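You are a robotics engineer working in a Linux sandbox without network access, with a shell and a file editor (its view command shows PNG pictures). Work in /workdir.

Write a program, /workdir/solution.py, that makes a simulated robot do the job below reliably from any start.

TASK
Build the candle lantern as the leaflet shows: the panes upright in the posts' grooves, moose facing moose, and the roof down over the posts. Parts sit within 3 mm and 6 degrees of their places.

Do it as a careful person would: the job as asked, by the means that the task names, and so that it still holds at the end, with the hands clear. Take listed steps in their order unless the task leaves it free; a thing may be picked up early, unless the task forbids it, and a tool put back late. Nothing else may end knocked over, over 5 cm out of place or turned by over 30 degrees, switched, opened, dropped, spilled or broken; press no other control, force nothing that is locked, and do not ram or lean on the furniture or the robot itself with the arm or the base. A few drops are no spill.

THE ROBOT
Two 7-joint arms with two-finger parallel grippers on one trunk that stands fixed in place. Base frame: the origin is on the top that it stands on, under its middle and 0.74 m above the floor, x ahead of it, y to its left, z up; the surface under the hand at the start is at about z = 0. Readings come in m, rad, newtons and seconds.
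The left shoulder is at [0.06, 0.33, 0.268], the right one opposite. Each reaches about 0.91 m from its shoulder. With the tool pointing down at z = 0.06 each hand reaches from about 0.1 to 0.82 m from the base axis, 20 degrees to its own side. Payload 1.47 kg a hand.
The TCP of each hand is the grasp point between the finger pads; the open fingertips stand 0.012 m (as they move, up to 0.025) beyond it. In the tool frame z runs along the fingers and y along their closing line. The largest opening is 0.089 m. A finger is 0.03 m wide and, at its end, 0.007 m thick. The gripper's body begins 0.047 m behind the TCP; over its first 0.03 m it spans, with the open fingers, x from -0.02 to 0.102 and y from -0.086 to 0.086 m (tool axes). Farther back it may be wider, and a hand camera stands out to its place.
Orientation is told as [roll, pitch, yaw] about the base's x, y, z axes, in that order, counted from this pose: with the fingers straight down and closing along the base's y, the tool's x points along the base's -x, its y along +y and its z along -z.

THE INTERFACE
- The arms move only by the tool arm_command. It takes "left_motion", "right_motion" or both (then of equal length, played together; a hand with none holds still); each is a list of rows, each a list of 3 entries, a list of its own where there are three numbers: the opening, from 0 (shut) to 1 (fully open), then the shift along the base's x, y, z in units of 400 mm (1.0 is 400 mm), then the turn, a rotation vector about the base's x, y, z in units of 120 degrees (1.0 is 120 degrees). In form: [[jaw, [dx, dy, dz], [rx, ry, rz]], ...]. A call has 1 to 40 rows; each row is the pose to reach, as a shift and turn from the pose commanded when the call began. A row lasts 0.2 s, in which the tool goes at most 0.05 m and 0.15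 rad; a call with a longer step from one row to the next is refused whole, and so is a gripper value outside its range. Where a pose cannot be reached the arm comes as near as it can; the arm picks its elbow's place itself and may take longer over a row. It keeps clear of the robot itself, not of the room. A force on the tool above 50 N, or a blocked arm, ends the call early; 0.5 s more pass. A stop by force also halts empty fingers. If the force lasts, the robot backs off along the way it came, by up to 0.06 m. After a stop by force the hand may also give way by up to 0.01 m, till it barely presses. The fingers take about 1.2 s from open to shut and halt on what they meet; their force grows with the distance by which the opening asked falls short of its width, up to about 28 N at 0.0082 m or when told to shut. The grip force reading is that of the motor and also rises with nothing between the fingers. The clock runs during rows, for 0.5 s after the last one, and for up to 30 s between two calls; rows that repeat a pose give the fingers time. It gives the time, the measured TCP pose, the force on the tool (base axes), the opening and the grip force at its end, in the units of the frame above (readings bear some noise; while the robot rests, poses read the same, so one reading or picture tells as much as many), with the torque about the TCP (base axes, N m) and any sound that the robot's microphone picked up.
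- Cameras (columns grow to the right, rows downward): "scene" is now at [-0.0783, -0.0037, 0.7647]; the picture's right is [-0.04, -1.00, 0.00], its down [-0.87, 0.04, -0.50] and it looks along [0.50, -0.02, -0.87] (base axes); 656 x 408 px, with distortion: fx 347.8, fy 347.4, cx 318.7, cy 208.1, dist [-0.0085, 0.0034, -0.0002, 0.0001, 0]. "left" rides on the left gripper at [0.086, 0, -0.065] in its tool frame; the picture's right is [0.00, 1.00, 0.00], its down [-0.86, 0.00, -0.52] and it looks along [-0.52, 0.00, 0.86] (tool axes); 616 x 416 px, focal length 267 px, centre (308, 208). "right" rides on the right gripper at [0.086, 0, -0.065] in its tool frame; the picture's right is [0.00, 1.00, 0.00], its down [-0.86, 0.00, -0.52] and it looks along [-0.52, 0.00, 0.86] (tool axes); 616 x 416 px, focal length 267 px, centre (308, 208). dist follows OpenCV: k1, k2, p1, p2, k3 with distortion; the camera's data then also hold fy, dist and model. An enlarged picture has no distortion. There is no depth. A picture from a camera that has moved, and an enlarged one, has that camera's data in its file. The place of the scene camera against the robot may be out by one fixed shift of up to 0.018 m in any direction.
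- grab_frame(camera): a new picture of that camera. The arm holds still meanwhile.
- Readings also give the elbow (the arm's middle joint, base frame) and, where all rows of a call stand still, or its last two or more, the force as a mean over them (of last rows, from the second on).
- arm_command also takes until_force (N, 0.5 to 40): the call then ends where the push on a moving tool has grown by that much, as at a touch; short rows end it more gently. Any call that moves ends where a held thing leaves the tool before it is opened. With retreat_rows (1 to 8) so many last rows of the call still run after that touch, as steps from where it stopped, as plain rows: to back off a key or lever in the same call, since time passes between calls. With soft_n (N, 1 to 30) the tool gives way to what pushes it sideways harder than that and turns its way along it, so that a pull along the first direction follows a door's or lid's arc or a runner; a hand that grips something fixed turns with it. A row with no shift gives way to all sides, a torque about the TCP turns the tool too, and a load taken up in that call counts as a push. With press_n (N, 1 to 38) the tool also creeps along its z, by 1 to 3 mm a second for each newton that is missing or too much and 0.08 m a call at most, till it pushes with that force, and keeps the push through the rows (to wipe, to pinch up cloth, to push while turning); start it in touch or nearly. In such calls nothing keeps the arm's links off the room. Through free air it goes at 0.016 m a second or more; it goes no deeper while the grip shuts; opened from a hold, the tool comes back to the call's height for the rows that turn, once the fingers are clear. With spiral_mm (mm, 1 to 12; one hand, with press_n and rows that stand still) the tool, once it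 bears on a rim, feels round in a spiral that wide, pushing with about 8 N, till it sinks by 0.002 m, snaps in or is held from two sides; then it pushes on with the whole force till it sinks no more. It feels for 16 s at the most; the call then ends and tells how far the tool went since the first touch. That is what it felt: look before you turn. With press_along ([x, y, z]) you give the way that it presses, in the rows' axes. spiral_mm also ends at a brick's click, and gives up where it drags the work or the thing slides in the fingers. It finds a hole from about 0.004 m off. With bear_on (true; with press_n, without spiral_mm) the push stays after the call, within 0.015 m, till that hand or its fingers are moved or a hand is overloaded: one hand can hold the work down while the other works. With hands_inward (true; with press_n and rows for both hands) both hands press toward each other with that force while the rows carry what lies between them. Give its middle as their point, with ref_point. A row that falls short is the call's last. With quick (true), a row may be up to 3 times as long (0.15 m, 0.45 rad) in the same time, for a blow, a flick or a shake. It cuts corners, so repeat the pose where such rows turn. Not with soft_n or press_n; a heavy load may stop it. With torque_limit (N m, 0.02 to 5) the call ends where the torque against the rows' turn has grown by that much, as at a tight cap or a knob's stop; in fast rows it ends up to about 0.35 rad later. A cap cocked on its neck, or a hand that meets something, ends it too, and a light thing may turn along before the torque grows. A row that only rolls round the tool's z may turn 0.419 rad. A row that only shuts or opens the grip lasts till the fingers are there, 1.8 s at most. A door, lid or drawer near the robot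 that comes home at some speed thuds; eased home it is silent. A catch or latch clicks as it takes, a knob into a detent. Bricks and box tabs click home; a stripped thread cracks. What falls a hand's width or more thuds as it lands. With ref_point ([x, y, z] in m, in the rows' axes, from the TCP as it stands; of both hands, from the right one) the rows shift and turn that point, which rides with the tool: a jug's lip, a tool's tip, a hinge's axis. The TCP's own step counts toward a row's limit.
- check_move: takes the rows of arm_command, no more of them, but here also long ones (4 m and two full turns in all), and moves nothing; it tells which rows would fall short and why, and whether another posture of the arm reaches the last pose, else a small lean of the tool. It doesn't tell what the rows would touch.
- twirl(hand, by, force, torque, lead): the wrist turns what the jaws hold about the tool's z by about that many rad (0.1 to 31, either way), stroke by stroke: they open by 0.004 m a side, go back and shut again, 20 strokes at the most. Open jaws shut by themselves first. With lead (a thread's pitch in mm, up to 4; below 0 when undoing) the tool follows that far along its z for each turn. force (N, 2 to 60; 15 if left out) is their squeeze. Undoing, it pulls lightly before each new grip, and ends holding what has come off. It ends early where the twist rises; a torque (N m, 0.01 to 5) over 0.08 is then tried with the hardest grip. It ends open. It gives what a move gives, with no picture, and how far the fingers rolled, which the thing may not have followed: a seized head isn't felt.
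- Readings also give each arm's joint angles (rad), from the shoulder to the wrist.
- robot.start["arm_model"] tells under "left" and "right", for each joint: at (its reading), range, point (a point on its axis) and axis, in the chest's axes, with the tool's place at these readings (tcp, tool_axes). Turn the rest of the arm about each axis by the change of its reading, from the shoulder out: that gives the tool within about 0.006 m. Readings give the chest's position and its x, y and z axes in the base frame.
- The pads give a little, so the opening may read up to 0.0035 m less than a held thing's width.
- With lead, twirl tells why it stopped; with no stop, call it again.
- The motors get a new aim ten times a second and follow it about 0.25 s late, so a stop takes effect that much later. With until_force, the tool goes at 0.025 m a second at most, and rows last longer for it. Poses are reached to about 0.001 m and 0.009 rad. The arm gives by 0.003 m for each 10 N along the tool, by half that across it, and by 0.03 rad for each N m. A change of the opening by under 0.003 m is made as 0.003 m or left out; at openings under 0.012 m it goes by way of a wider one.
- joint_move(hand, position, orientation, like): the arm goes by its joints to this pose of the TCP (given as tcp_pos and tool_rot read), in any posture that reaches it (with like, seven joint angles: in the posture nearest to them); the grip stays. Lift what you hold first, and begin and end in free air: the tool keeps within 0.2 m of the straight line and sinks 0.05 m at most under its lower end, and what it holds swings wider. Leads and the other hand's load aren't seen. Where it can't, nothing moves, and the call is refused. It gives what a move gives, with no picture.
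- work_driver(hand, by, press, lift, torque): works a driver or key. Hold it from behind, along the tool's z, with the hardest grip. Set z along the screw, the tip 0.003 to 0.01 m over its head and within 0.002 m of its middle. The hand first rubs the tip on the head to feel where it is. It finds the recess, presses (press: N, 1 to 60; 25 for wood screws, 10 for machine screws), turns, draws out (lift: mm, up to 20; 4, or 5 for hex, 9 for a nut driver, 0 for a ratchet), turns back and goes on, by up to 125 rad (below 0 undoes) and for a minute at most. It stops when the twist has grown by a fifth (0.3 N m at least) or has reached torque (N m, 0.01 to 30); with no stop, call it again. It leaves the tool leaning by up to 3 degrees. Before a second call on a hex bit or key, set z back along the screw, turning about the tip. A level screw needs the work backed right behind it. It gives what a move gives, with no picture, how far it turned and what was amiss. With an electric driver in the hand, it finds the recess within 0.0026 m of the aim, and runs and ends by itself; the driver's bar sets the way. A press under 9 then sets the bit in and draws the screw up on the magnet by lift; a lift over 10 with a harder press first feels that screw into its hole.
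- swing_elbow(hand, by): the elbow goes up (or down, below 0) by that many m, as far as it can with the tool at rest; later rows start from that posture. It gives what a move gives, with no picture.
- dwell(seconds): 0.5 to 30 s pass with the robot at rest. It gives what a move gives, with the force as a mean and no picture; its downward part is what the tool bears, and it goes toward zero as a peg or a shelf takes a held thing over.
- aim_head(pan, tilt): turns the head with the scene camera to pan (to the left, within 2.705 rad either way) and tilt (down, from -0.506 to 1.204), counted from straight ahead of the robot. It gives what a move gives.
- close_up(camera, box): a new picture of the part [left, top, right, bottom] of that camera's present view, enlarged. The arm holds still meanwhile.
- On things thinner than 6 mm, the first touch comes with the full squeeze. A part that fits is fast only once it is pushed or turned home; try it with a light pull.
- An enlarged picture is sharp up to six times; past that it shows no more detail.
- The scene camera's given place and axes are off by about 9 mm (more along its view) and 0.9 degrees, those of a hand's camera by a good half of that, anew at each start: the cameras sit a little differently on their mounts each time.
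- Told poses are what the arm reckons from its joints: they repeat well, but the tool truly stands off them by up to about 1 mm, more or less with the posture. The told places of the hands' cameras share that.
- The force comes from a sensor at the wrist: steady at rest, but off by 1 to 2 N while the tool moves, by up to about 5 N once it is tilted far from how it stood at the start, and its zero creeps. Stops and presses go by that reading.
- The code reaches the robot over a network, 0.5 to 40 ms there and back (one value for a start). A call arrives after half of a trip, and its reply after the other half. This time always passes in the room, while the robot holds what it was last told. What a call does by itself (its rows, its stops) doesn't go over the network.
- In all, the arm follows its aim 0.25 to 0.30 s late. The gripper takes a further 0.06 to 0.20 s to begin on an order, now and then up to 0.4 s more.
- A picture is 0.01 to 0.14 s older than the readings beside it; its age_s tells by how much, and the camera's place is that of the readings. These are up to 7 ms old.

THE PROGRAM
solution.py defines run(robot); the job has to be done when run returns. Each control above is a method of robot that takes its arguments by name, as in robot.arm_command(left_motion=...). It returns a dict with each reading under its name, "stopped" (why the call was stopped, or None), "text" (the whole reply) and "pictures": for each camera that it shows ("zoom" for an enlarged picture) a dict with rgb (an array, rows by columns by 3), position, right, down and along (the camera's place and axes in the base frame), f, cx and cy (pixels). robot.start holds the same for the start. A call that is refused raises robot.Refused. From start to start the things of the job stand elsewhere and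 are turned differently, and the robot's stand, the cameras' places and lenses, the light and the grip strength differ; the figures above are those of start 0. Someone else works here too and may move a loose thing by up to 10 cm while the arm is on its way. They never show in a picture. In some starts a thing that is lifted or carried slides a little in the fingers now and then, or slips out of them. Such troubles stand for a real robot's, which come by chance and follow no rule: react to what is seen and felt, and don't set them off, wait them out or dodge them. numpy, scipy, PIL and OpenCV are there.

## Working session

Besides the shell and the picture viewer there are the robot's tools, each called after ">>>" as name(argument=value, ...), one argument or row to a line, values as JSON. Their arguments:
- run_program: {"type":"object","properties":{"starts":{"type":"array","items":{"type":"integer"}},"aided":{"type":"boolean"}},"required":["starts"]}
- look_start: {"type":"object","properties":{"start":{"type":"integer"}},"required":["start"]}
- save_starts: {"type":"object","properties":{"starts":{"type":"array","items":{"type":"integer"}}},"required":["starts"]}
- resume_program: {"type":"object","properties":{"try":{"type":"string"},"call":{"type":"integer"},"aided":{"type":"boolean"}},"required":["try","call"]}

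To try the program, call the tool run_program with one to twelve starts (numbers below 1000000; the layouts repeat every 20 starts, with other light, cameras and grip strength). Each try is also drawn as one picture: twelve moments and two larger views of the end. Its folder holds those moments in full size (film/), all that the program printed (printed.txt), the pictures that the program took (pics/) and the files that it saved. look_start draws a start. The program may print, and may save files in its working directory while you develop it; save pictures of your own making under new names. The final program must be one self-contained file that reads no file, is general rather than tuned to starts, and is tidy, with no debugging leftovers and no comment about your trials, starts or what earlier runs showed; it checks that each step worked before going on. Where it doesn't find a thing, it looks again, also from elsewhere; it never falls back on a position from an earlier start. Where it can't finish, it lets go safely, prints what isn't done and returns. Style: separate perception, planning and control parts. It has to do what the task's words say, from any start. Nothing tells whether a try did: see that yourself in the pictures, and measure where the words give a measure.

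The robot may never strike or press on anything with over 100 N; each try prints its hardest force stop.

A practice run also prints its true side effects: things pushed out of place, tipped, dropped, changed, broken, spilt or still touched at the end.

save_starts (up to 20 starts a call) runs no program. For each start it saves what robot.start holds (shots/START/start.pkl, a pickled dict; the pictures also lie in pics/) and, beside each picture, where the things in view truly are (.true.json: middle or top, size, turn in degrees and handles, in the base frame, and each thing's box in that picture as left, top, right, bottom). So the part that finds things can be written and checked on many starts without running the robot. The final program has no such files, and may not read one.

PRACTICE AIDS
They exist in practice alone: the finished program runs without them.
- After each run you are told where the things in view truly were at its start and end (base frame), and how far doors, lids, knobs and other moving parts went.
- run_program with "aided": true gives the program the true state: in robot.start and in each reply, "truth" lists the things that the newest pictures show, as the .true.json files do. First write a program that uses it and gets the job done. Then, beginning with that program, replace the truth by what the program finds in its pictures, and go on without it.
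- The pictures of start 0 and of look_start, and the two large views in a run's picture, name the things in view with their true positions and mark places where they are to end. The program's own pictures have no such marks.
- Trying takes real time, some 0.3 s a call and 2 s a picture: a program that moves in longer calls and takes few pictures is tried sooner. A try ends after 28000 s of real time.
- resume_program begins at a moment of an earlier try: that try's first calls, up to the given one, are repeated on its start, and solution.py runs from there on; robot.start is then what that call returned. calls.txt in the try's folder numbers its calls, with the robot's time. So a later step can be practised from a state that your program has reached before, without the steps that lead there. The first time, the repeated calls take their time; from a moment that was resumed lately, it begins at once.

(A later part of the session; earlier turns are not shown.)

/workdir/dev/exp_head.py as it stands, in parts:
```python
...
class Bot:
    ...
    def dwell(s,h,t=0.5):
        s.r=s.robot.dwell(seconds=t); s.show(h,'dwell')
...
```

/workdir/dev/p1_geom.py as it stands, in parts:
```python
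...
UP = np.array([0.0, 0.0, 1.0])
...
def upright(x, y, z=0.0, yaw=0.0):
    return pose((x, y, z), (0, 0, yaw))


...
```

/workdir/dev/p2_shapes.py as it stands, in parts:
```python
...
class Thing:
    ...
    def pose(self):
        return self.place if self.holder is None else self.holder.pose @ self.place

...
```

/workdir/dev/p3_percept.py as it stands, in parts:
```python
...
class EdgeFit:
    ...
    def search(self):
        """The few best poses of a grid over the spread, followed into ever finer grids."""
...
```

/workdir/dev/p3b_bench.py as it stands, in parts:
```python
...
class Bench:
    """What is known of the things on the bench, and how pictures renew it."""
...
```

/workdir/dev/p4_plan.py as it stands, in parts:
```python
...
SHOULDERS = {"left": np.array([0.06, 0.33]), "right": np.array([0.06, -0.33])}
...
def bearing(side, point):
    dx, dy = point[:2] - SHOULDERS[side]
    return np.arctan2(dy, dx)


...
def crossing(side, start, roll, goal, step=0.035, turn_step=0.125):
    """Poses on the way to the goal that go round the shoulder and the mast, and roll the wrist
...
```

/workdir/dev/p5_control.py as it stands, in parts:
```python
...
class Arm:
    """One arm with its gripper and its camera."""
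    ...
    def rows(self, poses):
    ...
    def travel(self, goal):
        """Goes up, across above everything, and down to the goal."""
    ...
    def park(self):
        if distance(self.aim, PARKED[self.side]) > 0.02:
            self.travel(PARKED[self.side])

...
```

```bash
cd /workdir; ./lg 010 "SETB|SHORT|TEXT|inserted False|STOP.*\|\| ." 30; W=330 ./lg 010_start3 "check" 19 | head -16 | cut -c1-250| awk 'NR<5||NR>13'; ./lg 010_start2 " [lr] [0-9]" 5; ./lg 010_start4 "fit|SIGHT" 9; ./lg 010_start5 "." 2000 | grep -B5 SETB; for s in 1 3 4 5 6; do echo S$s; grep -h "TRUE" runs/010_start$s/log.txt | sed -E 's/.*in hand//; s/ +/ /g' | awk 'NR%2==1' | tr '\n' ';' | sed 's/grooved //g; s/pillar //; s/copper //; s/tilt /t/g; s/yaw /y/g'; echo; done
```

```text
S4 174 c93 l 10 g6 t132.3 [404.3 64. 120.1] [0.003, 0.003, -3.127] F [-0.3, 0.5, 0.5] w 0.0201 TOUCH row 10
S4 212 c116 l 10 g6 t159.8 [405. -28.1 120.2] [-0.003, -0.005, -3.133] F [-0.5, 0.1, 0.7] w 0.0201 TOUCH row 10
S4 250 c139 l 10 g6 t185.3 [312.9 62.8 122.5] [0.002, 0.002, 1.582] F [-0.1, 0.3, 0.4] w 0.0201 TOUCH row 10
S4 266 c150 SETBACK the moose pane is not where it was seen
S4 277 c157 SETBACK the moose pane is not where it was seen
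S4 288 c164 SETBACK the moose pane is not where it was seen
S5 70 c32 r 25 t59.5 [177.4 245.9 202.1] [-0.002, 0.0, -1.808] F [-0.1, 0.2, 0.3] w 0.058 SHORT
S5 70 c32 TEXT right hand out of reach, approached as far as the arm can: row 25 (row 25: the arm would meet the other arm; short by 0.013 m and 0.017 rad)
S5 70 c32 SETBACK the right arm fell short
S5 84 c37 r 25 t73.2 [177.4 250.1 202. ] [0.0, 0.002, -1.819] F [0.0, 0.0, 0.0] w 0.058 SHORT
S5 84 c37 TEXT right hand out of reach, approached as far as the arm can: row 25 (row 25: the arm would meet the other arm; short by 0.007 m and 0.017 rad)
S5 85 c38 r 1 t73.9 [177.3 251.2 202.1] [0.0, 0.0, -1.819] F [0.2, 0.1, 0.0] w 0.058 SHORT
S5 85 c38 TEXT right hand out of reach, approached as far as the arm can: row 1 (row 1: the arm would meet the other arm; short by 0.007 m and 0.017 rad)
S5 111 c56 r 9 g6 t93.2 [396.7 49.3 73.7] [0.004, -0.002, -2.848] F [-0.4, -0.1, 0.7] w 0.036 TOUCH row 9
S5 152 c80 l 9 g6 t126.9 [441.4 94.7 120.1] [-0.002, 0.0, -3.116] F [-0.5, 0.2, 0.7] w 0.02 TOUCH row 9
S5 188 c103 l 9 g6 t153.4 [444.2 2. 119.8] [-0.004, -0.002, -3.112] F [0.1, 0.1, 1.0] w 0.02 TOUCH row 9
S5 220 c126 l 10 g6 t180.3 [352.8 0.5 120.2] [-0.001, -0.004, 1.597] F [0.3, 0.2, 0.5] w 0.02 TOUCH row 10
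S5 261 c149 l 9 g6 t209.7 [349.4 91.8 119.7] [-0.003, 0.005, -3.11] F [-0.1, 0.1, 0.4] w 0.02 TOUCH row 9
S5 322 c175 r 28 g6 t249.8 [400.7 2.1 122. ] [0.004, 0.002, -3.116] F [-0.1, -0.1, 0.7] w 0.0029 TOUCH row 28
S5 381 c200 r 28 g6 t286.0 [398.2 93.8 121.6] [0.002, 0.005, -3.108] F [0.0, 0.3, 0.9] w 0.0029 TOUCH row 28
S5 501 c250 r 28 g6 t359.1 [443.8 48.2 122.6] [0.005, -0.002, -1.541] F [0.1, 0.4, 0.8] w 0.0029 TOUCH row 28
S5 538 c273 r 9 g6 t386.1 [395.6 46.5 191.3] [0.002, 0.003, -1.538] F [0.4, 0.4, -1.8] w 0.0376 TOUCH row 9
S6 90 c45 l 9 g6 t75.8 [383.1 52.4 74.3] [0.005, 0.0, 2.444] F [0.1, 0.1, 0.2] w 0.0357 TOUCH row 9
S6 129 c68 l 10 g6 t105.2 [443.5 74.7 120.1] [0.004, -0.005, 1.128] F [-0.3, -0.1, 0.6] w 0.02 TOUCH row 10
S6 168 c91 l 10 g6 t132.3 [321.3 30. 119.8] [-0.007, -0.002, 2.707] F [0.0, 0.0, 0.5] w 0.02 TOUCH row 10
S6 205 c115 l 10 g6 t160.3 [360. 113.9 119.7] [-0.002, -0.007, 2.702] F [-0.2, 0.0, 0.3] w 0.02 TOUCH row 10
S6 242 c138 l 9 g6 t185.9 [404.3 -8.5 120.1] [-0.002, 0.002, 2.708] F [0.2, 0.0, 0.3] w 0.02 TOUCH row 9
S6 306 c166 r 28 g6 t226.5 [339.2 71.6 121.9] [-0.001, -0.007, -2.007] F [-0.3, -0.3, 0.4] w 0.0029 TOUCH row 28
S6 364 c191 r 28 g6 t260.6 [423.4 32.8 121.7] [-0.003, -0.007, -2.01] F [-0.5, 0.0, 0.7] w 0.0029 TOUCH row 28
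S6 427 c219 r 28 g6 t299.0 [362.9 10.5 122. ] [-0.005, -0.002, -0.436] F [-0.3, -0.3, 0.5] w 0.0029 TOUCH row 28
 541 c281 check left hand would fall short: row 6, 7, 8 (row 6: the arm would meet the other arm; short by 0.003 m and 0.0 rad; another posture of the arm reaches the last pose)
 542 c282 check left hand would fall short: row 7, 8 (row 7: the arm would meet the other arm; short by 0.153 m and 0.0 rad; another posture of the arm reaches the last pose)
 543 c283 check left hand would fall short: row 7, 8 (row 7: the arm would meet the other arm; short by 0.153 m and 0.0 rad; another posture of the arm reaches the last pose)
 546 c285 check left hand would fall short: row 6, 7, 8 (row 6: the arm would meet the other arm; short by 0.003 m and 0.0 rad; another posture of the arm reaches the last pose)
 557 c296 check left hand would fall short: row 6, 7, 8 (row 6: the arm would meet the other arm; short by 0.003 m and 0.0 rad; another posture of the arm reaches the last pose)
 558 c297 check left hand would fall short: row 7, 8 (row 7: the arm would meet the other arm; short by 0.192 m and 0.0 rad; another posture of the arm reaches the last pose)
 559 c298 check left hand would fall short: row 7, 8 (row 7: the arm would meet the other arm; short by 0.153 m and 0.0 rad; another posture of the arm reaches the last pose)
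 4 c1 l 18 t4.2 [239.7 540.2 400.3] [0.007, 0.002, 2.206] F [-0.1, -0.2, 0.1] w 0.0889 
 7 c2 r 19 t8.6 [239.4 -540.5 400. ] [0.0, 0.007, -2.199] F [0.1, 0.0, 0.1] w 0.0889 
 19 c7 r 22 t16.1 [160.4 94.6 359.1] [0.005, 0.0, 2.593] F [0.2, -0.1, 0.2] w 0.0889 
 23 c9 r 7 t18.4 [176.6 178.3 195. ] [0.0, -0.003, -2.867] F [0.1, 0.1, 0.6] w 0.0889 
 26 c11 r 9 t20.3 [143.3 199.7 271.7] [0.002, -0.002, -2.365] F [0.0, -0.1, 0.0] w 0.0889 SHORT
 293 c166 fit v46 post block s0.66 n66 [342.2 169.8 0. ] y57.0  d [3.3 -5.3 0. ] [0. 0. 104.]
 293 c166 fit v46 pane block s0.90 n167 [419. -247.9 0. ] y87.8  d [-2.2 -2.2 0. ] [0. 0. 11.]
 293 c166 fit v46 pane block s0.46 n167 [381.2 -227.5 0. ] y98.7  d [6.3 8.4 0. ] [0. 0. 122.]
 293 c166 fit v46 pane block s0.60 n169 [417.8 -275.9 0. ] y87.5  d [-3.4 1.9 0. ] [0. 0. 6.]
 293 c166 fit v46 pane block s0.59 n167 [420. -223.7 0. ] y87.6  d [-8.2 -2.9 0. ] [0. 0. -72.]
 293 c166 fit v46 roof s0.88 n104 [127.2 -175.8 0. ] y55.2  d [-4.1 3.2 0. ] [0. 0. -78.]
 293 c166 fit v46 roof s0.36 n104 [128.1 -188.6 0. ] y44.4  d [6.6 10.4 0. ] [0. 0. 133.]
 293 c166 fit v46 roof s0.39 n104 [112. -181.2 0. ] y41.8  d [0.5 -10.1 0. ] [0. 0. 8.]
 293 c166 fit v46 roof s0.42 n104 [93.1 -152.3 0. ] y56.4  d [-9.5 4.2 0. ] [0. 0. 23.]
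 65 c31 check every row is in reach
 65 c31 plan 2.41 right [171.5 238.7 52. ] y-105.0  [397.2 47.6 74. ] y-163.5 
 65 c31 SIGHT right candle 
 70 c32 r 25 t59.5 [177.4 245.9 202.1] [-0.002, 0.0, -1.808] F [-0.1, 0.2, 0.3] w 0.058 SHORT
 70 c32 TEXT right hand out of reach, approached as far as the arm can: row 25 (row 25: the arm would meet the other arm; short by 0.013 m and 0.017 rad)
 70 c32 SETBACK the right arm fell short
S1
 candle [ -0.01 -0.54 -21.4 ] t0 y-53; post [ -0.89 0.73 -47.61] t1 y-180; post [ -0.78 -0.18 -46.91] t0 y0; post [ -0.11 -0.39 -47.9 ] t0 y-1; post [ -0.2 -0.2 -46.8] t0 y-180; moose pane [ -2.38 0.66 -43.6 ] t0 y-180; moose pane [ 0.21 0.73 -45.1 ] t0 y180; pine pane [ -0.2 -0.03 -44. ] t0 y180; pine pane [ -1.44 -0.99 -44.31] t0 y0; roof [ -0.39 0.57 -31.3 ] t0 y180;
S3
 candle [ 1.59 0.41 -23.09] t1 y76; post [ 0.3 0.41 -47.3 ] t0 y-180; post [ 0.9 -0.36 -47. ] t0 y0; post [ -0.2 0.6 -47.8] t0 y-90; post [ 0.9 -0.35 -49.1 ] t1 y0; moose pane [ 0.01 0.7 -43.8 ] t0 y-180; moose pane [ -0.19 -0.21 -43.6 ] t0 y0; pine pane [ -1.08 -0.22 -43.8 ] t0 y-180; pine pane [ -1.28 -0.29 -43.81] t0 y0;
S4
 candle [ 0.44 0.28 -24.7 ] t0 y9; post [ -0.21 -0.51 -56.8 ] t0 y90; post [ 0.2 0.18 -46.9 ] t0 y-180; post [ 0.2 -0.3 -48.1] t0 y90; post [ 0.4 0.1 -50.5] t1 y0;
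S5
 candle [ -0.34 0.9 -21.7 ] t0 y-89; post [ -0.24 0.4 -47. ] t0 y180; post [ 0.47 -0.42 -47.3 ] t0 y90; post [ -0.68 0.76 -47.5 ] t0 y89; post [ -0.9 -0.07 -47.1 ] t0 y-90; moose pane [ 2.06 -0.25 -43.91] t0 y179; moose pane [ 1.5 -0.06 -42.91] t1 y-180; pine pane [ -1.74 -0.32 -43.79] t0 y0; pine pane [ 0. -0.52 -44.3 ] t0 y0; roof [ 0.23 0.17 -31.6 ] t0 y90;
S6
 candle [ -0.8 0.6 -22.2] t1 y153; post [ -0.49 0.06 -47.1 ] t0 y-90; post [ 0.56 0.34 -47.5 ] t0 y0; post [ 0.19 0.44 -47.3 ] t0 y-90; post [ -0.48 0.38 -47.1 ] t0 y90; moose pane [ -2.32 -0.11 -43.8 ] t0 y0; moose pane [ -1.88 -0.31 -43.3 ] t0 y0; pine pane [ -1.64 0.66 -44. ] t0 y0; pine pane [ -1.15 -1.04 -43.2 ] t0 y-180; roof [ -1.3 -0.13 -31.4 ] t0 y-180;
```

```bash
cd /workdir; ./lg 010_start4 " c(14[5-9]|150) " | grep -v check; ./lg 010_start4 "grip|inserted|post s.* d " 60 | grep -B3 -A1 grip | grep -vE "^--" | head -16; cd runs/010_start4; python3 ../../mont.py ../../m1.png 3 v038.png v039.png v021.png
cd /workdir; cat dev/p1_geom.py dev/p2_shapes.py dev/p3_percept.py dev/p3b_bench.py dev/p4_plan.py dev/p5_control.py > solution.py; cat >> solution.py <<'E'
import re
def run(robot):
    B=Bench(); A={s:Arm(robot,s,B) for s in SHOULDERS}; out=open('out.txt','w')
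    A['right'].travel(upright(.33,-.1,.3,2.6))
    def reach(arm,S,az,z,yaw,tilt=0,rs=np.arange(.24,.079,-.01)):
        d=np.array([np.cos(az),np.sin(az),0]); ax=np.cross(UP,d)
        P=[]
        for r in rs:
            T=pose(turn=ax*tilt)@upright(0,0,0,yaw); T[:3,3]=np.r_[S,z]+r*d; P.append(T)
        way=crossing(arm.side,arm.aim,arm.roll,P[0],.15,.7)
        try: t=robot.check_move(**{arm.side+'_motion':arm.rows(way+P)})['text']
        except robot.Refused as e: return 'ref'
        m=re.search(r'\(row (\d+)',t)
        if not m: return '  7'
        k=int(m.group(1))-len(way)-1
        return ('%2d'%round(100*(rs[k]+.01)) if k>=0 else '--')+('o' if 'other arm' in t else ' ')
    for park in(upright(.24,.54,.40,2.2),upright(.02,.70,.42,3.4)):
        A['left'].travel(park); print('park',park[:3,3],robot.dwell(seconds=.5)['left_elbow'],file=out)
        for z in(.07,.26):
            for az in(-75,-45,-15,15):
                a=np.radians(az); p=SHOULDERS['left']+.15*np.array([np.cos(a),np.sin(a)])
                print('z',z,'az',az,[reach(A['right'],SHOULDERS['left'],a,z,bearing('right',p)+w) for w in(.4,.8,1.4,2.2,3.1,4.0,4.9,5.5,5.9)],file=out,flush=True)
    for az in(75,15):
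        a=np.radians(az)
        for z in(.06,.12,.2,.26):
            print('own az',az,'z',z,[[reach(A['right'],SHOULDERS['right'],a,z,a+w,t) for w in(1.57,3.14,4.71)] for t in(0,.3,-.3)],file=out,flush=True)
E
```

```text
 259 c145 l 17 t194.0 [239.5 540.4 400. ] [0.0, -0.002, 2.191] F [-0.2, 0.0, -0.1] w 0.0399 
 259 c146 plan 1.90 right [444. -300.6 106. ] y-93.7  [313. 16.3 122. ] y-89.6 
 259 c146 SIGHT right moose pane 
 262 c147 r 12 t197.0 [505.7 -284.6 199.9] [-0.004, -0.003, -1.634] F [0.9, -1.0, 0.1] w 0.024 
 262 c148 fit v38 pane block s0.51 n116 [424. -249.2 0. ] y86.1  d [-0.1 -4.8 0. ] [0. 0. -4.]
 265 c149 r 9 t200.3 [522.2 -295.7 200.5] [0.002, 0.0, -2.679] F [0.1, -0.3, -0.2] w 0.024 
 266 c150 fit v39 pane block s0.81 n153 [417.8 -247.7 0. ] y87.1  d [1.1 1.5 0. ] [0. 0. 14.]
 266 c150 fit v39 moose pane s0.99 n84 [443.4 -300.2 6. ] y87.4 r[-1. -21.] d [-1.1 -0. -0. ] [-21. 0. 4.]
 266 c150 SETBACK the moose pane is not where it was seen
 266 c150 TAKE_STOCK
 85 c42 grip [0.1 -0. -54.5] y-119.9 r[-1. 2.]
 94 c46 inserted True [0.4 -0.4 22.8] y15.0 r[1. -1.]
 108 c59 fit v19 post s0.86 n142 [301. 230.8 10. ] y59.8  d [0.4 -0. 0. ] [0. 0. -2.]
 123 c65 fit v20 post s0.49 n212 [313.7 -29.3 50. ] y0.8  d [-0.1 -0.1 0.4] [-2. -0. -2.]
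 123 c65 fit v20 post s0.69 n204 [313.7 -30.6 41.1] y0.9 r[-9. -0.] d [-0.3 -0. -8.5] [-2. 9. 0.]
 123 c65 grip [-1.7 -0.3 -120.7] y-90.0 r[-2. 9.]
 132 c69 inserted True [-45.8 -46.8 8.3] y0.1 r[-2. -0.]
 141 c77 fit v23 post s0.71 n100 [271.4 178.7 10. ] y59.8  d [-0. -0.1 0. ] [0. 0. -0.]
 147 c82 fit v24 post s0.79 n142 [271. 179. 10.] y149.7  d [0.5 -0.1 0. ] [0. 0. -1.]
 161 c88 fit v25 post s0.69 n212 [403.1 64.7 49.2] y-179.0 r[7. 3.] d [-0.1 0. 0.1] [-4. -3. -0.]
 161 c88 grip [0.1 -0.4 -111.7] y-0.0 r[-4. -3.]
 174 c93 inserted True [46.3 45.7 8.4] y-180.0 r[1. -0.]
 181 c101 fit v28 post s0.66 n172 [352.9 200.8 10. ] y60.0  d [-0.1 -0.2 0. ] [0. 0. 2.]
 185 c106 fit v29 post s0.72 n239 [353. 200.2 10. ] y149.6  d [-0.4 0.5 0. ] [0. 0. -6.]
 200 c112 fit v30 post s0.71 n214 [406.9 -27.8 50.5] y90.4 r[-5. -5.] d [-0.4 -0.2 0.7] [6. 4. -5.]
 200 c112 grip [-0.6 0.5 -111.6] y-90.3 r[6. 4.]
```

>>> run_program(
  starts=[2],
  aided=true,
)

```text
start 2: the program ran to its end; ended at 19 s after 221 calls; force stops 0; side effects: none; picture: runs/011_start2/film.png
truly, at the start (base frame, m): lantern base middle [0.173, 0.182, 0.017], turned 53.0 degrees; pillar candle middle [0.432, 0.108, 0.03], turned -107.0 degrees; grooved post middle [0.371, 0.268, 0.075], turned -75.0 degrees; grooved post middle [0.429, 0.283, 0.075], turned 15.0 degrees; grooved post middle [0.386, 0.21, 0.075], turned 15.0 degrees; grooved post middle [0.444, 0.225, 0.075], turned -165.0 degrees; moose pane middle [0.326, -0.146, 0.062], turned -80.0 degrees; pine pane middle [0.344, -0.245, 0.062], turned -80.0 degrees; moose pane middle [0.398, -0.235, 0.062], turned -80.0 degrees; pine pane middle [0.381, -0.137, 0.062], turned -80.0 degrees; copper roof middle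 [0.195, -0.164, 0.035], turned 145.0 degrees; post block middle [0.408, 0.247, 0.012], turned -75.0 degrees; lantern leaflet middle [0.609, 0.003, 0.133], turned -89.0 degrees; pane block middle [0.362, -0.191, 0.012], turned -80.0 degrees; end plate middle [0.451, 0.502, 0.071], turned -90.0 degrees; filter pad middle [0.451, 0.537, 0.071], turned -90.0 degrees
truly, at the end (base frame, m): lantern base middle [0.173, 0.182, 0.017], turned 53.0 degrees; pillar candle middle [0.432, 0.108, 0.03], turned -107.0 degrees; grooved post middle [0.371, 0.268, 0.075], turned -75.0 degrees; grooved post middle [0.429, 0.283, 0.075], turned 15.0 degrees; grooved post middle [0.386, 0.21, 0.075], turned 15.0 degrees; grooved post middle [0.444, 0.225, 0.075], turned -165.0 degrees; moose pane middle [0.326, -0.146, 0.062], turned -80.0 degrees; pine pane middle [0.344, -0.245, 0.062], turned -80.0 degrees; moose pane middle [0.398, -0.235, 0.062], turned -80.0 degrees; pine pane middle [0.381, -0.137, 0.062], turned -80.0 degrees; copper roof middle [0.195, -0.164, 0.035], turned 145.0 degrees; pane block middle [0.362, -0.191, 0.012], turned -80.0 degrees; lantern leaflet middle [0.609, 0.003, 0.133], turned -89.0 degrees
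```

```bash
cd /workdir; tr -d "'," < runs/011_start2/out.txt
```

```text
park [0.24 0.54 0.4 ] [-0.123 0.39 0.4949]
z 0.07 az -75 [16o 16o 16o 17o 17o 16o 16o 16o 16o]
z 0.07 az -45 [12o 12o 12o 15  13o 18  13o 16  15 ]
z 0.07 az -15 [14  12  13  12  16  14  18  13  15 ]
z 0.07 az 15 [--  --  --  --  --  --  --  --  -- ]
z 0.26 az -75 [15o 13o 16o 19o 17o 19o 18o 19o 18o]
z 0.26 az -45 [14o 12o 10o 13o 14o 12o 13o 14o 15o]
z 0.26 az -15 [12o 12o  9o 11o 13o 11o  9o 12o 13o]
z 0.26 az 15 [--  --  --  --  --  --  --  --  -- ]
park [0.02 0.7  0.42] [-0.1142 0.3359 0.5092]
z 0.07 az -75 [18o 18o 18o 19o 18o 18o 18o 18o 18o]
z 0.07 az -45 [15o 15o 15o 15o 16o 18  15o 16  15o]
z 0.07 az -15 [14  12o 13  12o 16  14  18  13  15 ]
z 0.07 az 15 [--  --  --  --  --  --  --  --  -- ]
z 0.26 az -75 [18o 18o 19o 22o 18o 23o 21o 22o 20o]
z 0.26 az -45 [17o 15o 12o 15o 18o 15o 18o 16o 18o]
z 0.26 az -15 [14o 13o 11o 11o 14o 13o 12o 13o 12o]
z 0.26 az 15 [--  --  --  --  --  --  --  --  -- ]
own az 75 z 0.06 [[17  17  17 ] [13   9  13 ] [--  --  -- ]]
own az 75 z 0.12 [[16  13  16 ] [13  10  13 ] [22  22  22 ]]
own az 75 z 0.2 [[17  13  16 ] [13  10  13 ] [16  15  17 ]]
own az 75 z 0.26 [[13    7 13 ] [13    7 13 ] [16  11  17 ]]
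own az 15 z 0.06 [[17  17  17 ] [14  10  14 ] [--  --  -- ]]
own az 15 z 0.12 [[16  13  16 ] [13  10  13 ] [22  22  22 ]]
own az 15 z 0.2 [[15  13  16 ] [13  10  14 ] [16  16  17 ]]
own az 15 z 0.26 [[13    7 14 ] [13    7 13 ] [16  11  17 ]]
```

View /workdir/m1.png

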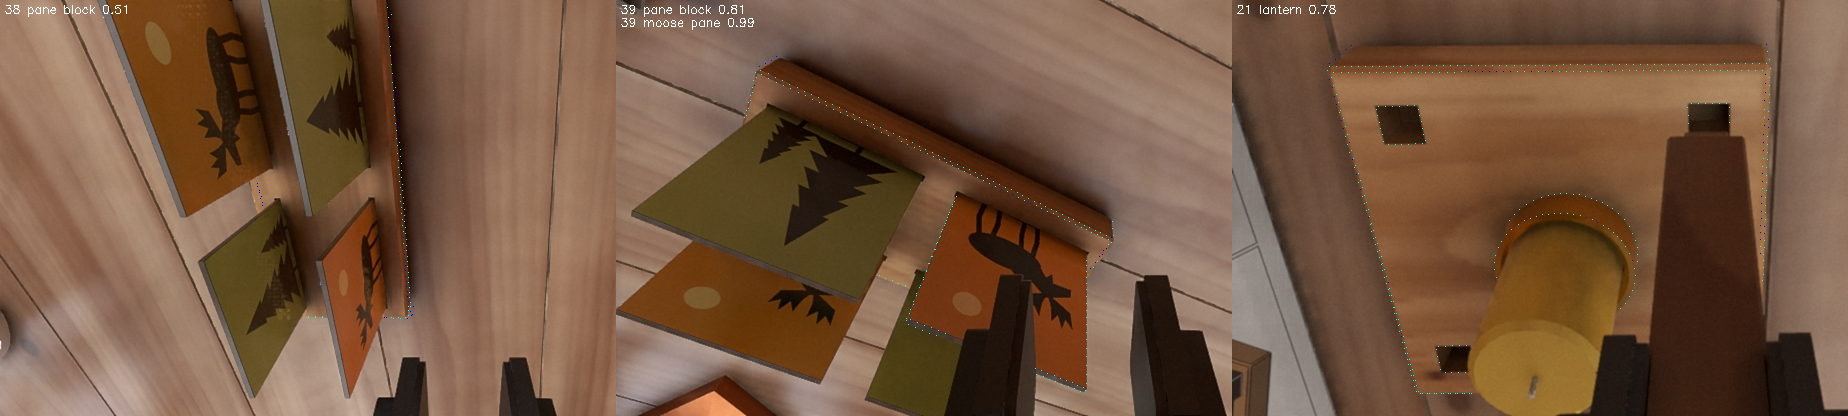

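```bash
cd /workdir; ls; wc -l dev/*.py; cat dev/p1_geom.py dev/p2_shapes.py
```

```text
build.sh
dev
ed.py
lg
m1.png
m2.png
m3.png
m4.png
m5.png
mont.py
pics
runs
shots
solution.py
start0
   41 dev/col.py
   19 dev/common.py
   48 dev/exp_head.py
   75 dev/meas1.py
   87 dev/meas2.py
   30 dev/meas3.py
   19 dev/meas4.py
  126 dev/p1_geom.py
  269 dev/p2_shapes.py
  363 dev/p3_percept.py
  112 dev/p3b_bench.py
  199 dev/p4_plan.py
  145 dev/p5_control.py
  261 dev/p6_job.py
   73 dev/p9_debug.py
   19 dev/t1.py
   50 dev/t2.py
   11 dev/t3.py
 1947 total
"""Builds the candle lantern: candle, four posts, two moose panes, two pine panes, roof.

The file has five parts: geometry, the shapes of the parts, perception, planning, control, and
last the job itself.  Lengths are in metres, angles in radians, poses are 4 x 4 matrices.
"""
import itertools
from dataclasses import dataclass, field
from functools import cached_property, lru_cache

import cv2
import numpy as np
from scipy import ndimage
from scipy.optimize import least_squares
from scipy.spatial import ConvexHull
from scipy.spatial.transform import Rotation

# ======================================================================================
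# Geometry
# ======================================================================================

MM = 0.001
QUARTER = np.pi / 2
UP = np.array([0.0, 0.0, 1.0])


def pose(position=(0, 0, 0), turn=(0, 0, 0)):
    """The pose with this position and this rotation vector."""
    T = np.eye(4)
    T[:3, :3] = Rotation.from_rotvec(turn).as_matrix()
    T[:3, 3] = position
    return T


def upright(x, y, z=0.0, yaw=0.0):
    return pose((x, y, z), (0, 0, yaw))


def inverse(T):
    out = np.eye(4)
    out[:3, :3] = T[:3, :3].T
    out[:3, 3] = -T[:3, :3].T @ T[:3, 3]
    return out


def apply(T, points):
    return np.asarray(points, float) @ T[:3, :3].T + T[:3, 3]


def shifted(T, shift):
    """The pose moved along the base's axes."""
    return pose(shift) @ T


def yaw_of(T):
    return np.arctan2(T[1, 0], T[0, 0])


def lean_of(T):
    return np.arccos(np.clip(T[2, 2], -1, 1))


def turn_between(A, B):
    """The rotation vector, in the base's axes, that takes A's axes to B's."""
    return Rotation.from_matrix(B[:3, :3] @ A[:3, :3].T).as_rotvec()


def distance(A, B):
    return np.linalg.norm(A[:3, 3] - B[:3, 3])


def blend(A, B, share):
    """The pose this share of the way from A to B."""
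    T = pose(turn=share * turn_between(A, B)) @ A
    T[:3, 3] = A[:3, 3] + share * (B[:3, 3] - A[:3, 3])
    return T


def at_height(T, z):
    return shifted(T, (0, 0, z - T[2, 3]))


def wrap(angle, period=2 * np.pi):
    return (angle + period / 2) % period - period / 2


def unit(v):
    v = np.asarray(v, float)
    return v / np.maximum(np.linalg.norm(v, axis=-1, keepdims=True), 1e-12)


def quarter_turns():
    return [upright(0, 0, 0, k * QUARTER) for k in range(4)]


class Solid:
    """A convex body: the points p with normals @ p <= offsets."""

    def __init__(self, normals, offsets):
        self.normals, self.offsets = np.asarray(normals, float), np.asarray(offsets, float)

    @classmethod
    def box(cls, low, high):
        return cls(np.vstack([np.eye(3), -np.eye(3)]), np.r_[high, -np.asarray(low)])

    @classmethod
    def hull(cls, points):
        planes = np.unique(np.round(ConvexHull(points).equations, 7), axis=0)
        return cls(planes[:, :3], -planes[:, 3])

    def at(self, T):
        normals = self.normals @ T[:3, :3].T
        return Solid(normals, self.offsets + normals @ T[:3, 3])

    def gap(self, points):
        """A lower bound of each point's distance from the body; below 0 inside."""
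        return (points @ self.normals.T - self.offsets).max(axis=-1)

    def hides(self, eye, points, grown):
        """Which of the points lie behind the body, seen from the eye."""
        start = self.normals @ eye - self.offsets - grown
        rate = (points - eye) @ self.normals.T
        rate = np.where(np.abs(rate) < 1e-12, 1e-12, rate)
        crossing = -start / rate
        enter = np.where(rate < 0, crossing, 0).max(axis=1)
        leave = np.where(rate > 0, crossing, 1).min(axis=1)
        return enter < leave


# ======================================================================================
# The shapes of the parts.  Each has its origin in the middle of its foot, with z up.
# ======================================================================================

BASE_HALF, BASE_TOP = 0.064, 0.022
POST_SPACING = 0.046
POST_HALF, POST_LENGTH, TENON = 0.010, 0.129, 0.014
POST_TOP = BASE_TOP - TENON + POST_LENGTH
GROOVE_FLOOR = 0.005
PANE_HALF, PANE_THICKNESS, PANE_HEIGHT = 0.0405, 0.003, 0.112
CANDLE_RADIUS, CANDLE_HEIGHT = 0.018, 0.060
CUP_TOP = 0.034
ROOF_HALF, ROOF_SKIRT, ROOF_RECESS = 0.0614, 0.0145, 0.010
RACK_TOP = 0.024


def square(half, z, depth=None, centre=(0, 0)):
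    depth = half if depth is None else depth
    corners = [(half, depth), (-half, depth), (-half, -depth), (half, -depth)]
    return np.array([(centre[0] + x, centre[1] + y, z) for x, y in corners])


def circle(radius, z, count=24):
    angles = np.arange(count) * 2 * np.pi / count
    return np.stack([radius * np.cos(angles), radius * np.sin(angles), np.full(count, z)], axis=1)


def patch(half, z, depth=None, count=5):
    """Points spread over a level rectangle."""
    steps = np.linspace(-1, 1, count)
    return np.array([(half * i, (depth or half) * j, z) for i in steps for j in steps])


def fence(half, z, depth=None):
    """Points round a level rectangle."""
    corners = square(half, z, depth)
    return np.vstack([corners + s * (np.roll(corners, 1, 0) - corners) for s in (0, .25, .5, .75)])


def between(starts, ends):
    return np.stack([starts, ends], axis=1).astype(float)


def path(points):
    return between(points[:-1], points[1:])


def loop(points):
    return between(points, np.roll(points, -1, axis=0))


@dataclass(eq=False)
class Shape:
    """What a thing looks like and what room it takes."""
    name: str
    edges: np.ndarray                             # straight edges: (count, 2 ends, 3)
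    solids: list
    rounds: list = field(default_factory=list)    # upright cylinders: (radius, low z, high z)
    colours: list = field(default_factory=list)   # (colour, weight, points that show it)
    period: float = 2 * np.pi                     # the turn about z after which it looks the same

    def outline(self, eye):
        """The edges, with the sides of the cylinders as seen from the eye."""
        lines = [self.edges]
        for radius, low, high in self.rounds:
            spread = np.arccos(min(1.0, radius / max(np.hypot(*eye[:2]), 1e-9)))
            for angle in np.arctan2(eye[1], eye[0]) + np.array([spread, -spread]):
                x, y = radius * np.cos(angle), radius * np.sin(angle)
                lines.append(np.array([[(x, y, low), (x, y, high)]]))
        return np.concatenate(lines)

    @cached_property
    def skeleton(self):
        """Points along all the edges."""
        spacing = 0.008
        runs = [np.linspace(a, b, int(np.linalg.norm(b - a) / spacing) + 2) for a, b in self.edges]
        points = np.vstack(runs)
        return points[np.unique(np.round(points / spacing * 2), axis=0, return_index=True)[1]]


def joined(name, members, period=2 * np.pi):
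    """One shape made of several, each with its pose."""
    return Shape(name,
                 np.concatenate([apply(T, shape.edges) for shape, T in members]),
                 [solid.at(T) for shape, T in members for solid in shape.solids],
                 colours=[(colour, weight, apply(T, points)) for shape, T in members
                          for colour, weight, points in shape.colours],
                 period=period)


def slab(half, depth, top, chamfer=0.0014):
    """The edges and the body of a board with a chamfered top."""
    face = square(half - chamfer, top, depth - chamfer)
    rim, foot = square(half, top - chamfer, depth), square(half, 0, depth)
    return [loop(face), loop(rim), between(rim, foot)], Solid.hull(np.vstack([face, rim, foot]))


def base_shape():
    edges, board = slab(BASE_HALF, BASE_HALF, BASE_TOP)
    sockets = square(POST_SPACING, BASE_TOP)
    edges += [loop(square(0.0062, BASE_TOP, centre=socket)) for socket in sockets]
    edges += [loop(circle(0.0222, CUP_TOP)), loop(circle(0.0222, BASE_TOP))]
    cup = Solid.hull(np.vstack([circle(0.0222, CUP_TOP), circle(0.0222, 0.01)]))
    colours = [("pale", 1.0, np.vstack([fence(0.057, BASE_TOP), fence(0.032, BASE_TOP)])),
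               ("pale", -0.8, fence(0.083, BASE_TOP / 2)),
               ("dark", 0.5, sockets), ("orange", 0.4, circle(0.021, CUP_TOP, 8))]
    return Shape("base", np.concatenate(edges), [board, cup], colours=colours, period=QUARTER)


def candle_shape():
    face, rim = circle(0.0165, CANDLE_HEIGHT), circle(CANDLE_RADIUS, CANDLE_HEIGHT - 0.0015)
    foot = circle(CANDLE_RADIUS, 0.0012)
    colours = [("yellow", 1.0, patch(0.009, CANDLE_HEIGHT, count=3)),
               ("yellow", 0.4, patch(0.006, CANDLE_HEIGHT / 2, count=3)),
               ("yellow", -0.8, circle(0.045, CANDLE_HEIGHT / 2, 12))]
    return Shape("candle", np.concatenate([loop(face), loop(rim), loop(foot)]),
                 [Solid.hull(np.vstack([face, rim, foot]))],
                 rounds=[(CANDLE_RADIUS, 0.002, CANDLE_HEIGHT - 0.002)], colours=colours, period=0)


def groove_edges():
    """The edges of a groove in a post's +x face: its flared mouth and its two long rims."""
    mouth = [(0.009, 0.0035), (GROOVE_FLOOR, 0.0035), (GROOVE_FLOOR, -0.0035), (0.009, -0.0035)]
    rims = [[(POST_HALF, y, POST_LENGTH - 0.005), (POST_HALF, y, TENON + 0.002)]
            for y in (0.0021, -0.0021)]
    return np.concatenate([path(np.array([(x, y, POST_LENGTH) for x, y in mouth])), rims])


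def post_shape(grooved):
    """A post with its grooves in the +x and +y faces, or one whose grooves are not yet known."""
    def ring(z):
        return np.vstack([apply(T, [(POST_HALF, -0.009, z), (POST_HALF, 0.009, z)])
                          for T in quarter_turns()])

    top, rim, shoulder = square(0.009, POST_LENGTH), ring(POST_LENGTH - MM), ring(TENON + MM)
    neck, waist, tip = square(0.006, TENON + MM), square(0.006, 0.002), square(0.004, 0)
    edges = [between(rim, shoulder), between(neck, waist), loop(waist), loop(tip)]
    for k, T in enumerate(quarter_turns()):
        has_groove = grooved and k < 2
        spans = [(-0.009, -0.0035), (0.0035, 0.009)] if has_groove else [(-0.009, 0.009)]
        for x, z in ((0.009, POST_LENGTH), (POST_HALF, POST_LENGTH - MM), (POST_HALF, TENON + MM)):
            edges.append(apply(T, [[(x, a, z), (x, b, z)] for a, b in spans]))
        if has_groove:
            edges.append(apply(T, groove_edges()))
    solids = [Solid.hull(np.vstack([top, rim, shoulder])), Solid.hull(np.vstack([neck, waist, tip]))]
    spine = np.array([(0, 0, z) for z in (0.035, 0.06, 0.09, 0.12)])
    return Shape("post", np.concatenate(edges), solids, colours=[("brown", 0.35, spine)],
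                 period=2 * np.pi if grooved else QUARTER)


def pane_shape(name, colour):
    """A pane, with its width along x."""
    top, foot = (square(PANE_HALF, z, PANE_THICKNESS / 2) for z in (PANE_HEIGHT, 0))
    sky = np.array([(x, 0, z) for x in (-0.034, -0.017, 0.017, 0.034) for z in (0.084, 0.104)])
    return Shape(name, np.concatenate([loop(top), loop(foot), between(top, foot)]),
                 [Solid.hull(np.vstack([top, foot]))], colours=[(colour, 0.35, sky)], period=np.pi)


def pane_end_shape():
    """The -x end of a pane, which is all that the hand's camera sees of one in the fingers.  Only
    its two corners tell how far the pane has slid, so their edges count several times."""
    end = np.array([(-PANE_HALF, y, z) for z in (0, PANE_HEIGHT) for y in (-0.0015, 0.0015)])
    corners = np.repeat(between(end[::2], end[1::2]), 8, axis=0)
    return Shape("pane end", np.concatenate([corners, between(end[:2], end[2:])]), [])


def roof_shape():
    foot, eaves, ridge = square(ROOF_HALF, 0), square(ROOF_HALF, ROOF_SKIRT), square(0.020, 0.0386)
    cap = circle(0.0187, 0.064)
    edges = [loop(foot), loop(eaves), between(foot, eaves), between(eaves, ridge), loop(cap)]
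    chimney = np.vstack([circle(0.016, 0.03), cap, [(0, 0, 0.070)]])
    colours = [("copper", 1.0, np.vstack([fence(0.052, 0.02), fence(0.03, 0.033)])),
               ("copper", -0.8, fence(0.080, 0.01))]
    return Shape("roof", np.concatenate(edges),
                 [Solid.hull(np.vstack([foot, eaves, ridge])), Solid.hull(chimney)],
                 colours=colours, period=QUARTER)


def rack_shape(name, half, depth, around, period):
    edges, board = slab(half, depth, RACK_TOP)
    colours = [("pale", 0.5, fence(half - 0.007, RACK_TOP, depth - 0.007)),
               ("pale", -0.4, fence(half + 0.018, RACK_TOP / 2, depth + 0.018))] + around
    return Shape(name, np.concatenate(edges), [board], colours=colours, period=period)


def block_shape(name, low, high):
    corners = np.array(list(itertools.product(*zip(low, high))))
    sides = [between(corners[::2], corners[1::2]), loop(corners[[1, 3, 7, 5]])]
    return Shape(name, np.concatenate(sides), [Solid.box(low, high)])


def leaflet_shape():
    """The leaflet on its stand, with its origin in the middle of its front foot, facing -x."""
    face = np.array([(0, 0.21, 0), (0, -0.21, 0), (0.132, -0.21, 0.265), (0.132, 0.21, 0.265)])
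    back = np.array([(0.2, 0.21, 0), (0.2, -0.21, 0)])
    across = np.linspace(-0.2, 0.2, 11)
    paper = [(0.004, y, 0.008) for y in across]
    paper += [(z / 2, y, z) for z in (0.03, 0.06) for y in (-0.203, 0.203)]
    beside = [(-0.010, y, 0) for y in across]
    beside += [(z / 2, y, z) for z in (0.008, 0.03, 0.06) for y in (-0.222, 0.222)]
    return Shape("leaflet", loop(face), [Solid.hull(np.vstack([face, back]))],
                 colours=[("white", 1.0, np.array(paper)), ("white", -1.0, np.array(beside))])


BASE, CANDLE, ROOF, LEAFLET = base_shape(), candle_shape(), roof_shape(), leaflet_shape()
POST, PLAIN_POST = post_shape(grooved=True), post_shape(grooved=False)
MOOSE, PINE = pane_shape("moose pane", "orange"), pane_shape("pine pane", "green")
ANY_PANE, PANE_END = pane_shape("pane", "print"), pane_end_shape()
POST_RACK = rack_shape("post block", 0.052, 0.052, [("brown", -0.8, fence(0.085, 0.06))], QUARTER)
PANE_RACK = rack_shape("pane block", 0.100, 0.046, [("print", -0.8, fence(0.115, 0.09, 0.09))], np.pi)
MAST = block_shape("mast", (-0.06, -0.03, 0), (0.03, 0.03, 0.7))
NEIGHBOUR = block_shape("next bench place", (0.1, 0.46, 0), (0.7, 0.8, 0.15))

# Where the parts stand in their blocks at first.
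POST_HOLES = [upright(x, y, RACK_TOP - TENON) for x, y, _ in square(0.030, 0)]
PANE_SLOTS = [upright(x, y, 0.006) for x, y, _ in square(0.050, 0, 0.028)]

# Where they are to end, on the base.  Each post turns its grooves toward its two neighbours.
CANDLE_SEAT = upright(0, 0, BASE_TOP)
POST_SEATS = [T @ upright(-POST_SPACING, -POST_SPACING, BASE_TOP - TENON) for T in quarter_turns()]
PANE_SEATS = [T @ upright(0, -POST_SPACING, BASE_TOP) for T in quarter_turns()]
ROOF_SEAT = upright(0, 0, POST_TOP - ROOF_RECESS)

# The hand's frame has its origin at the TCP.  With the fingers pointing down, its z is up, its y
# is their closing line, and the camera sits on the -x side.
FULL_OPENING = 0.0888
FINGER_REACH = 0.025
CAMERA_MOUNT = pose((-0.0864, 0, 0.065), (0, -np.radians(31.13), 0)) @ pose(turn=unit((1, 1, 0)) * np.pi)


def hand_bodies(opening):
    """The corners of the two fingers, the palm and the wrist."""
    bodies = []
    for side in (1, -1):
        tip = square(0.011, -FINGER_REACH, 0.004, (0, side * (opening / 2 + 0.004)))
        pad = square(0.016, 0.0, 0.007, (0, side * (opening / 2 + 0.007)))
        root = square(0.020, 0.047, 0.016, (0, side * (opening / 2 + 0.016)))
        bodies.append(np.vstack([tip, pad, root]))
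    bodies.append(np.vstack([square(0.061, z, 0.086, (-0.041, 0)) for z in (0.047, 0.077)]))
    bodies.append(np.vstack([square(0.085, z, 0.086, (-0.035, 0)) for z in (0.077, 0.25)]))
    return bodies


@lru_cache(maxsize=None)
def hand_solids(opening):
    return [Solid.hull(body) for body in hand_bodies(opening)]


@dataclass(eq=False)
class Thing:
    """A thing on the bench.  Its place counts from what it stands in, or else from the robot."""
    shape: Shape
    place: np.ndarray
    holder: "Thing" = None

    @property
    def pose(self):
        return self.place if self.holder is None else self.holder.pose @ self.place

    def put(self, T, holder=None):
        self.place, self.holder = T if holder is None else inverse(holder.pose) @ T, holder

    def solids(self):
        return [solid.at(self.pose) for solid in self.shape.solids]

    def points(self):
        return apply(self.pose, self.shape.skeleton)
```

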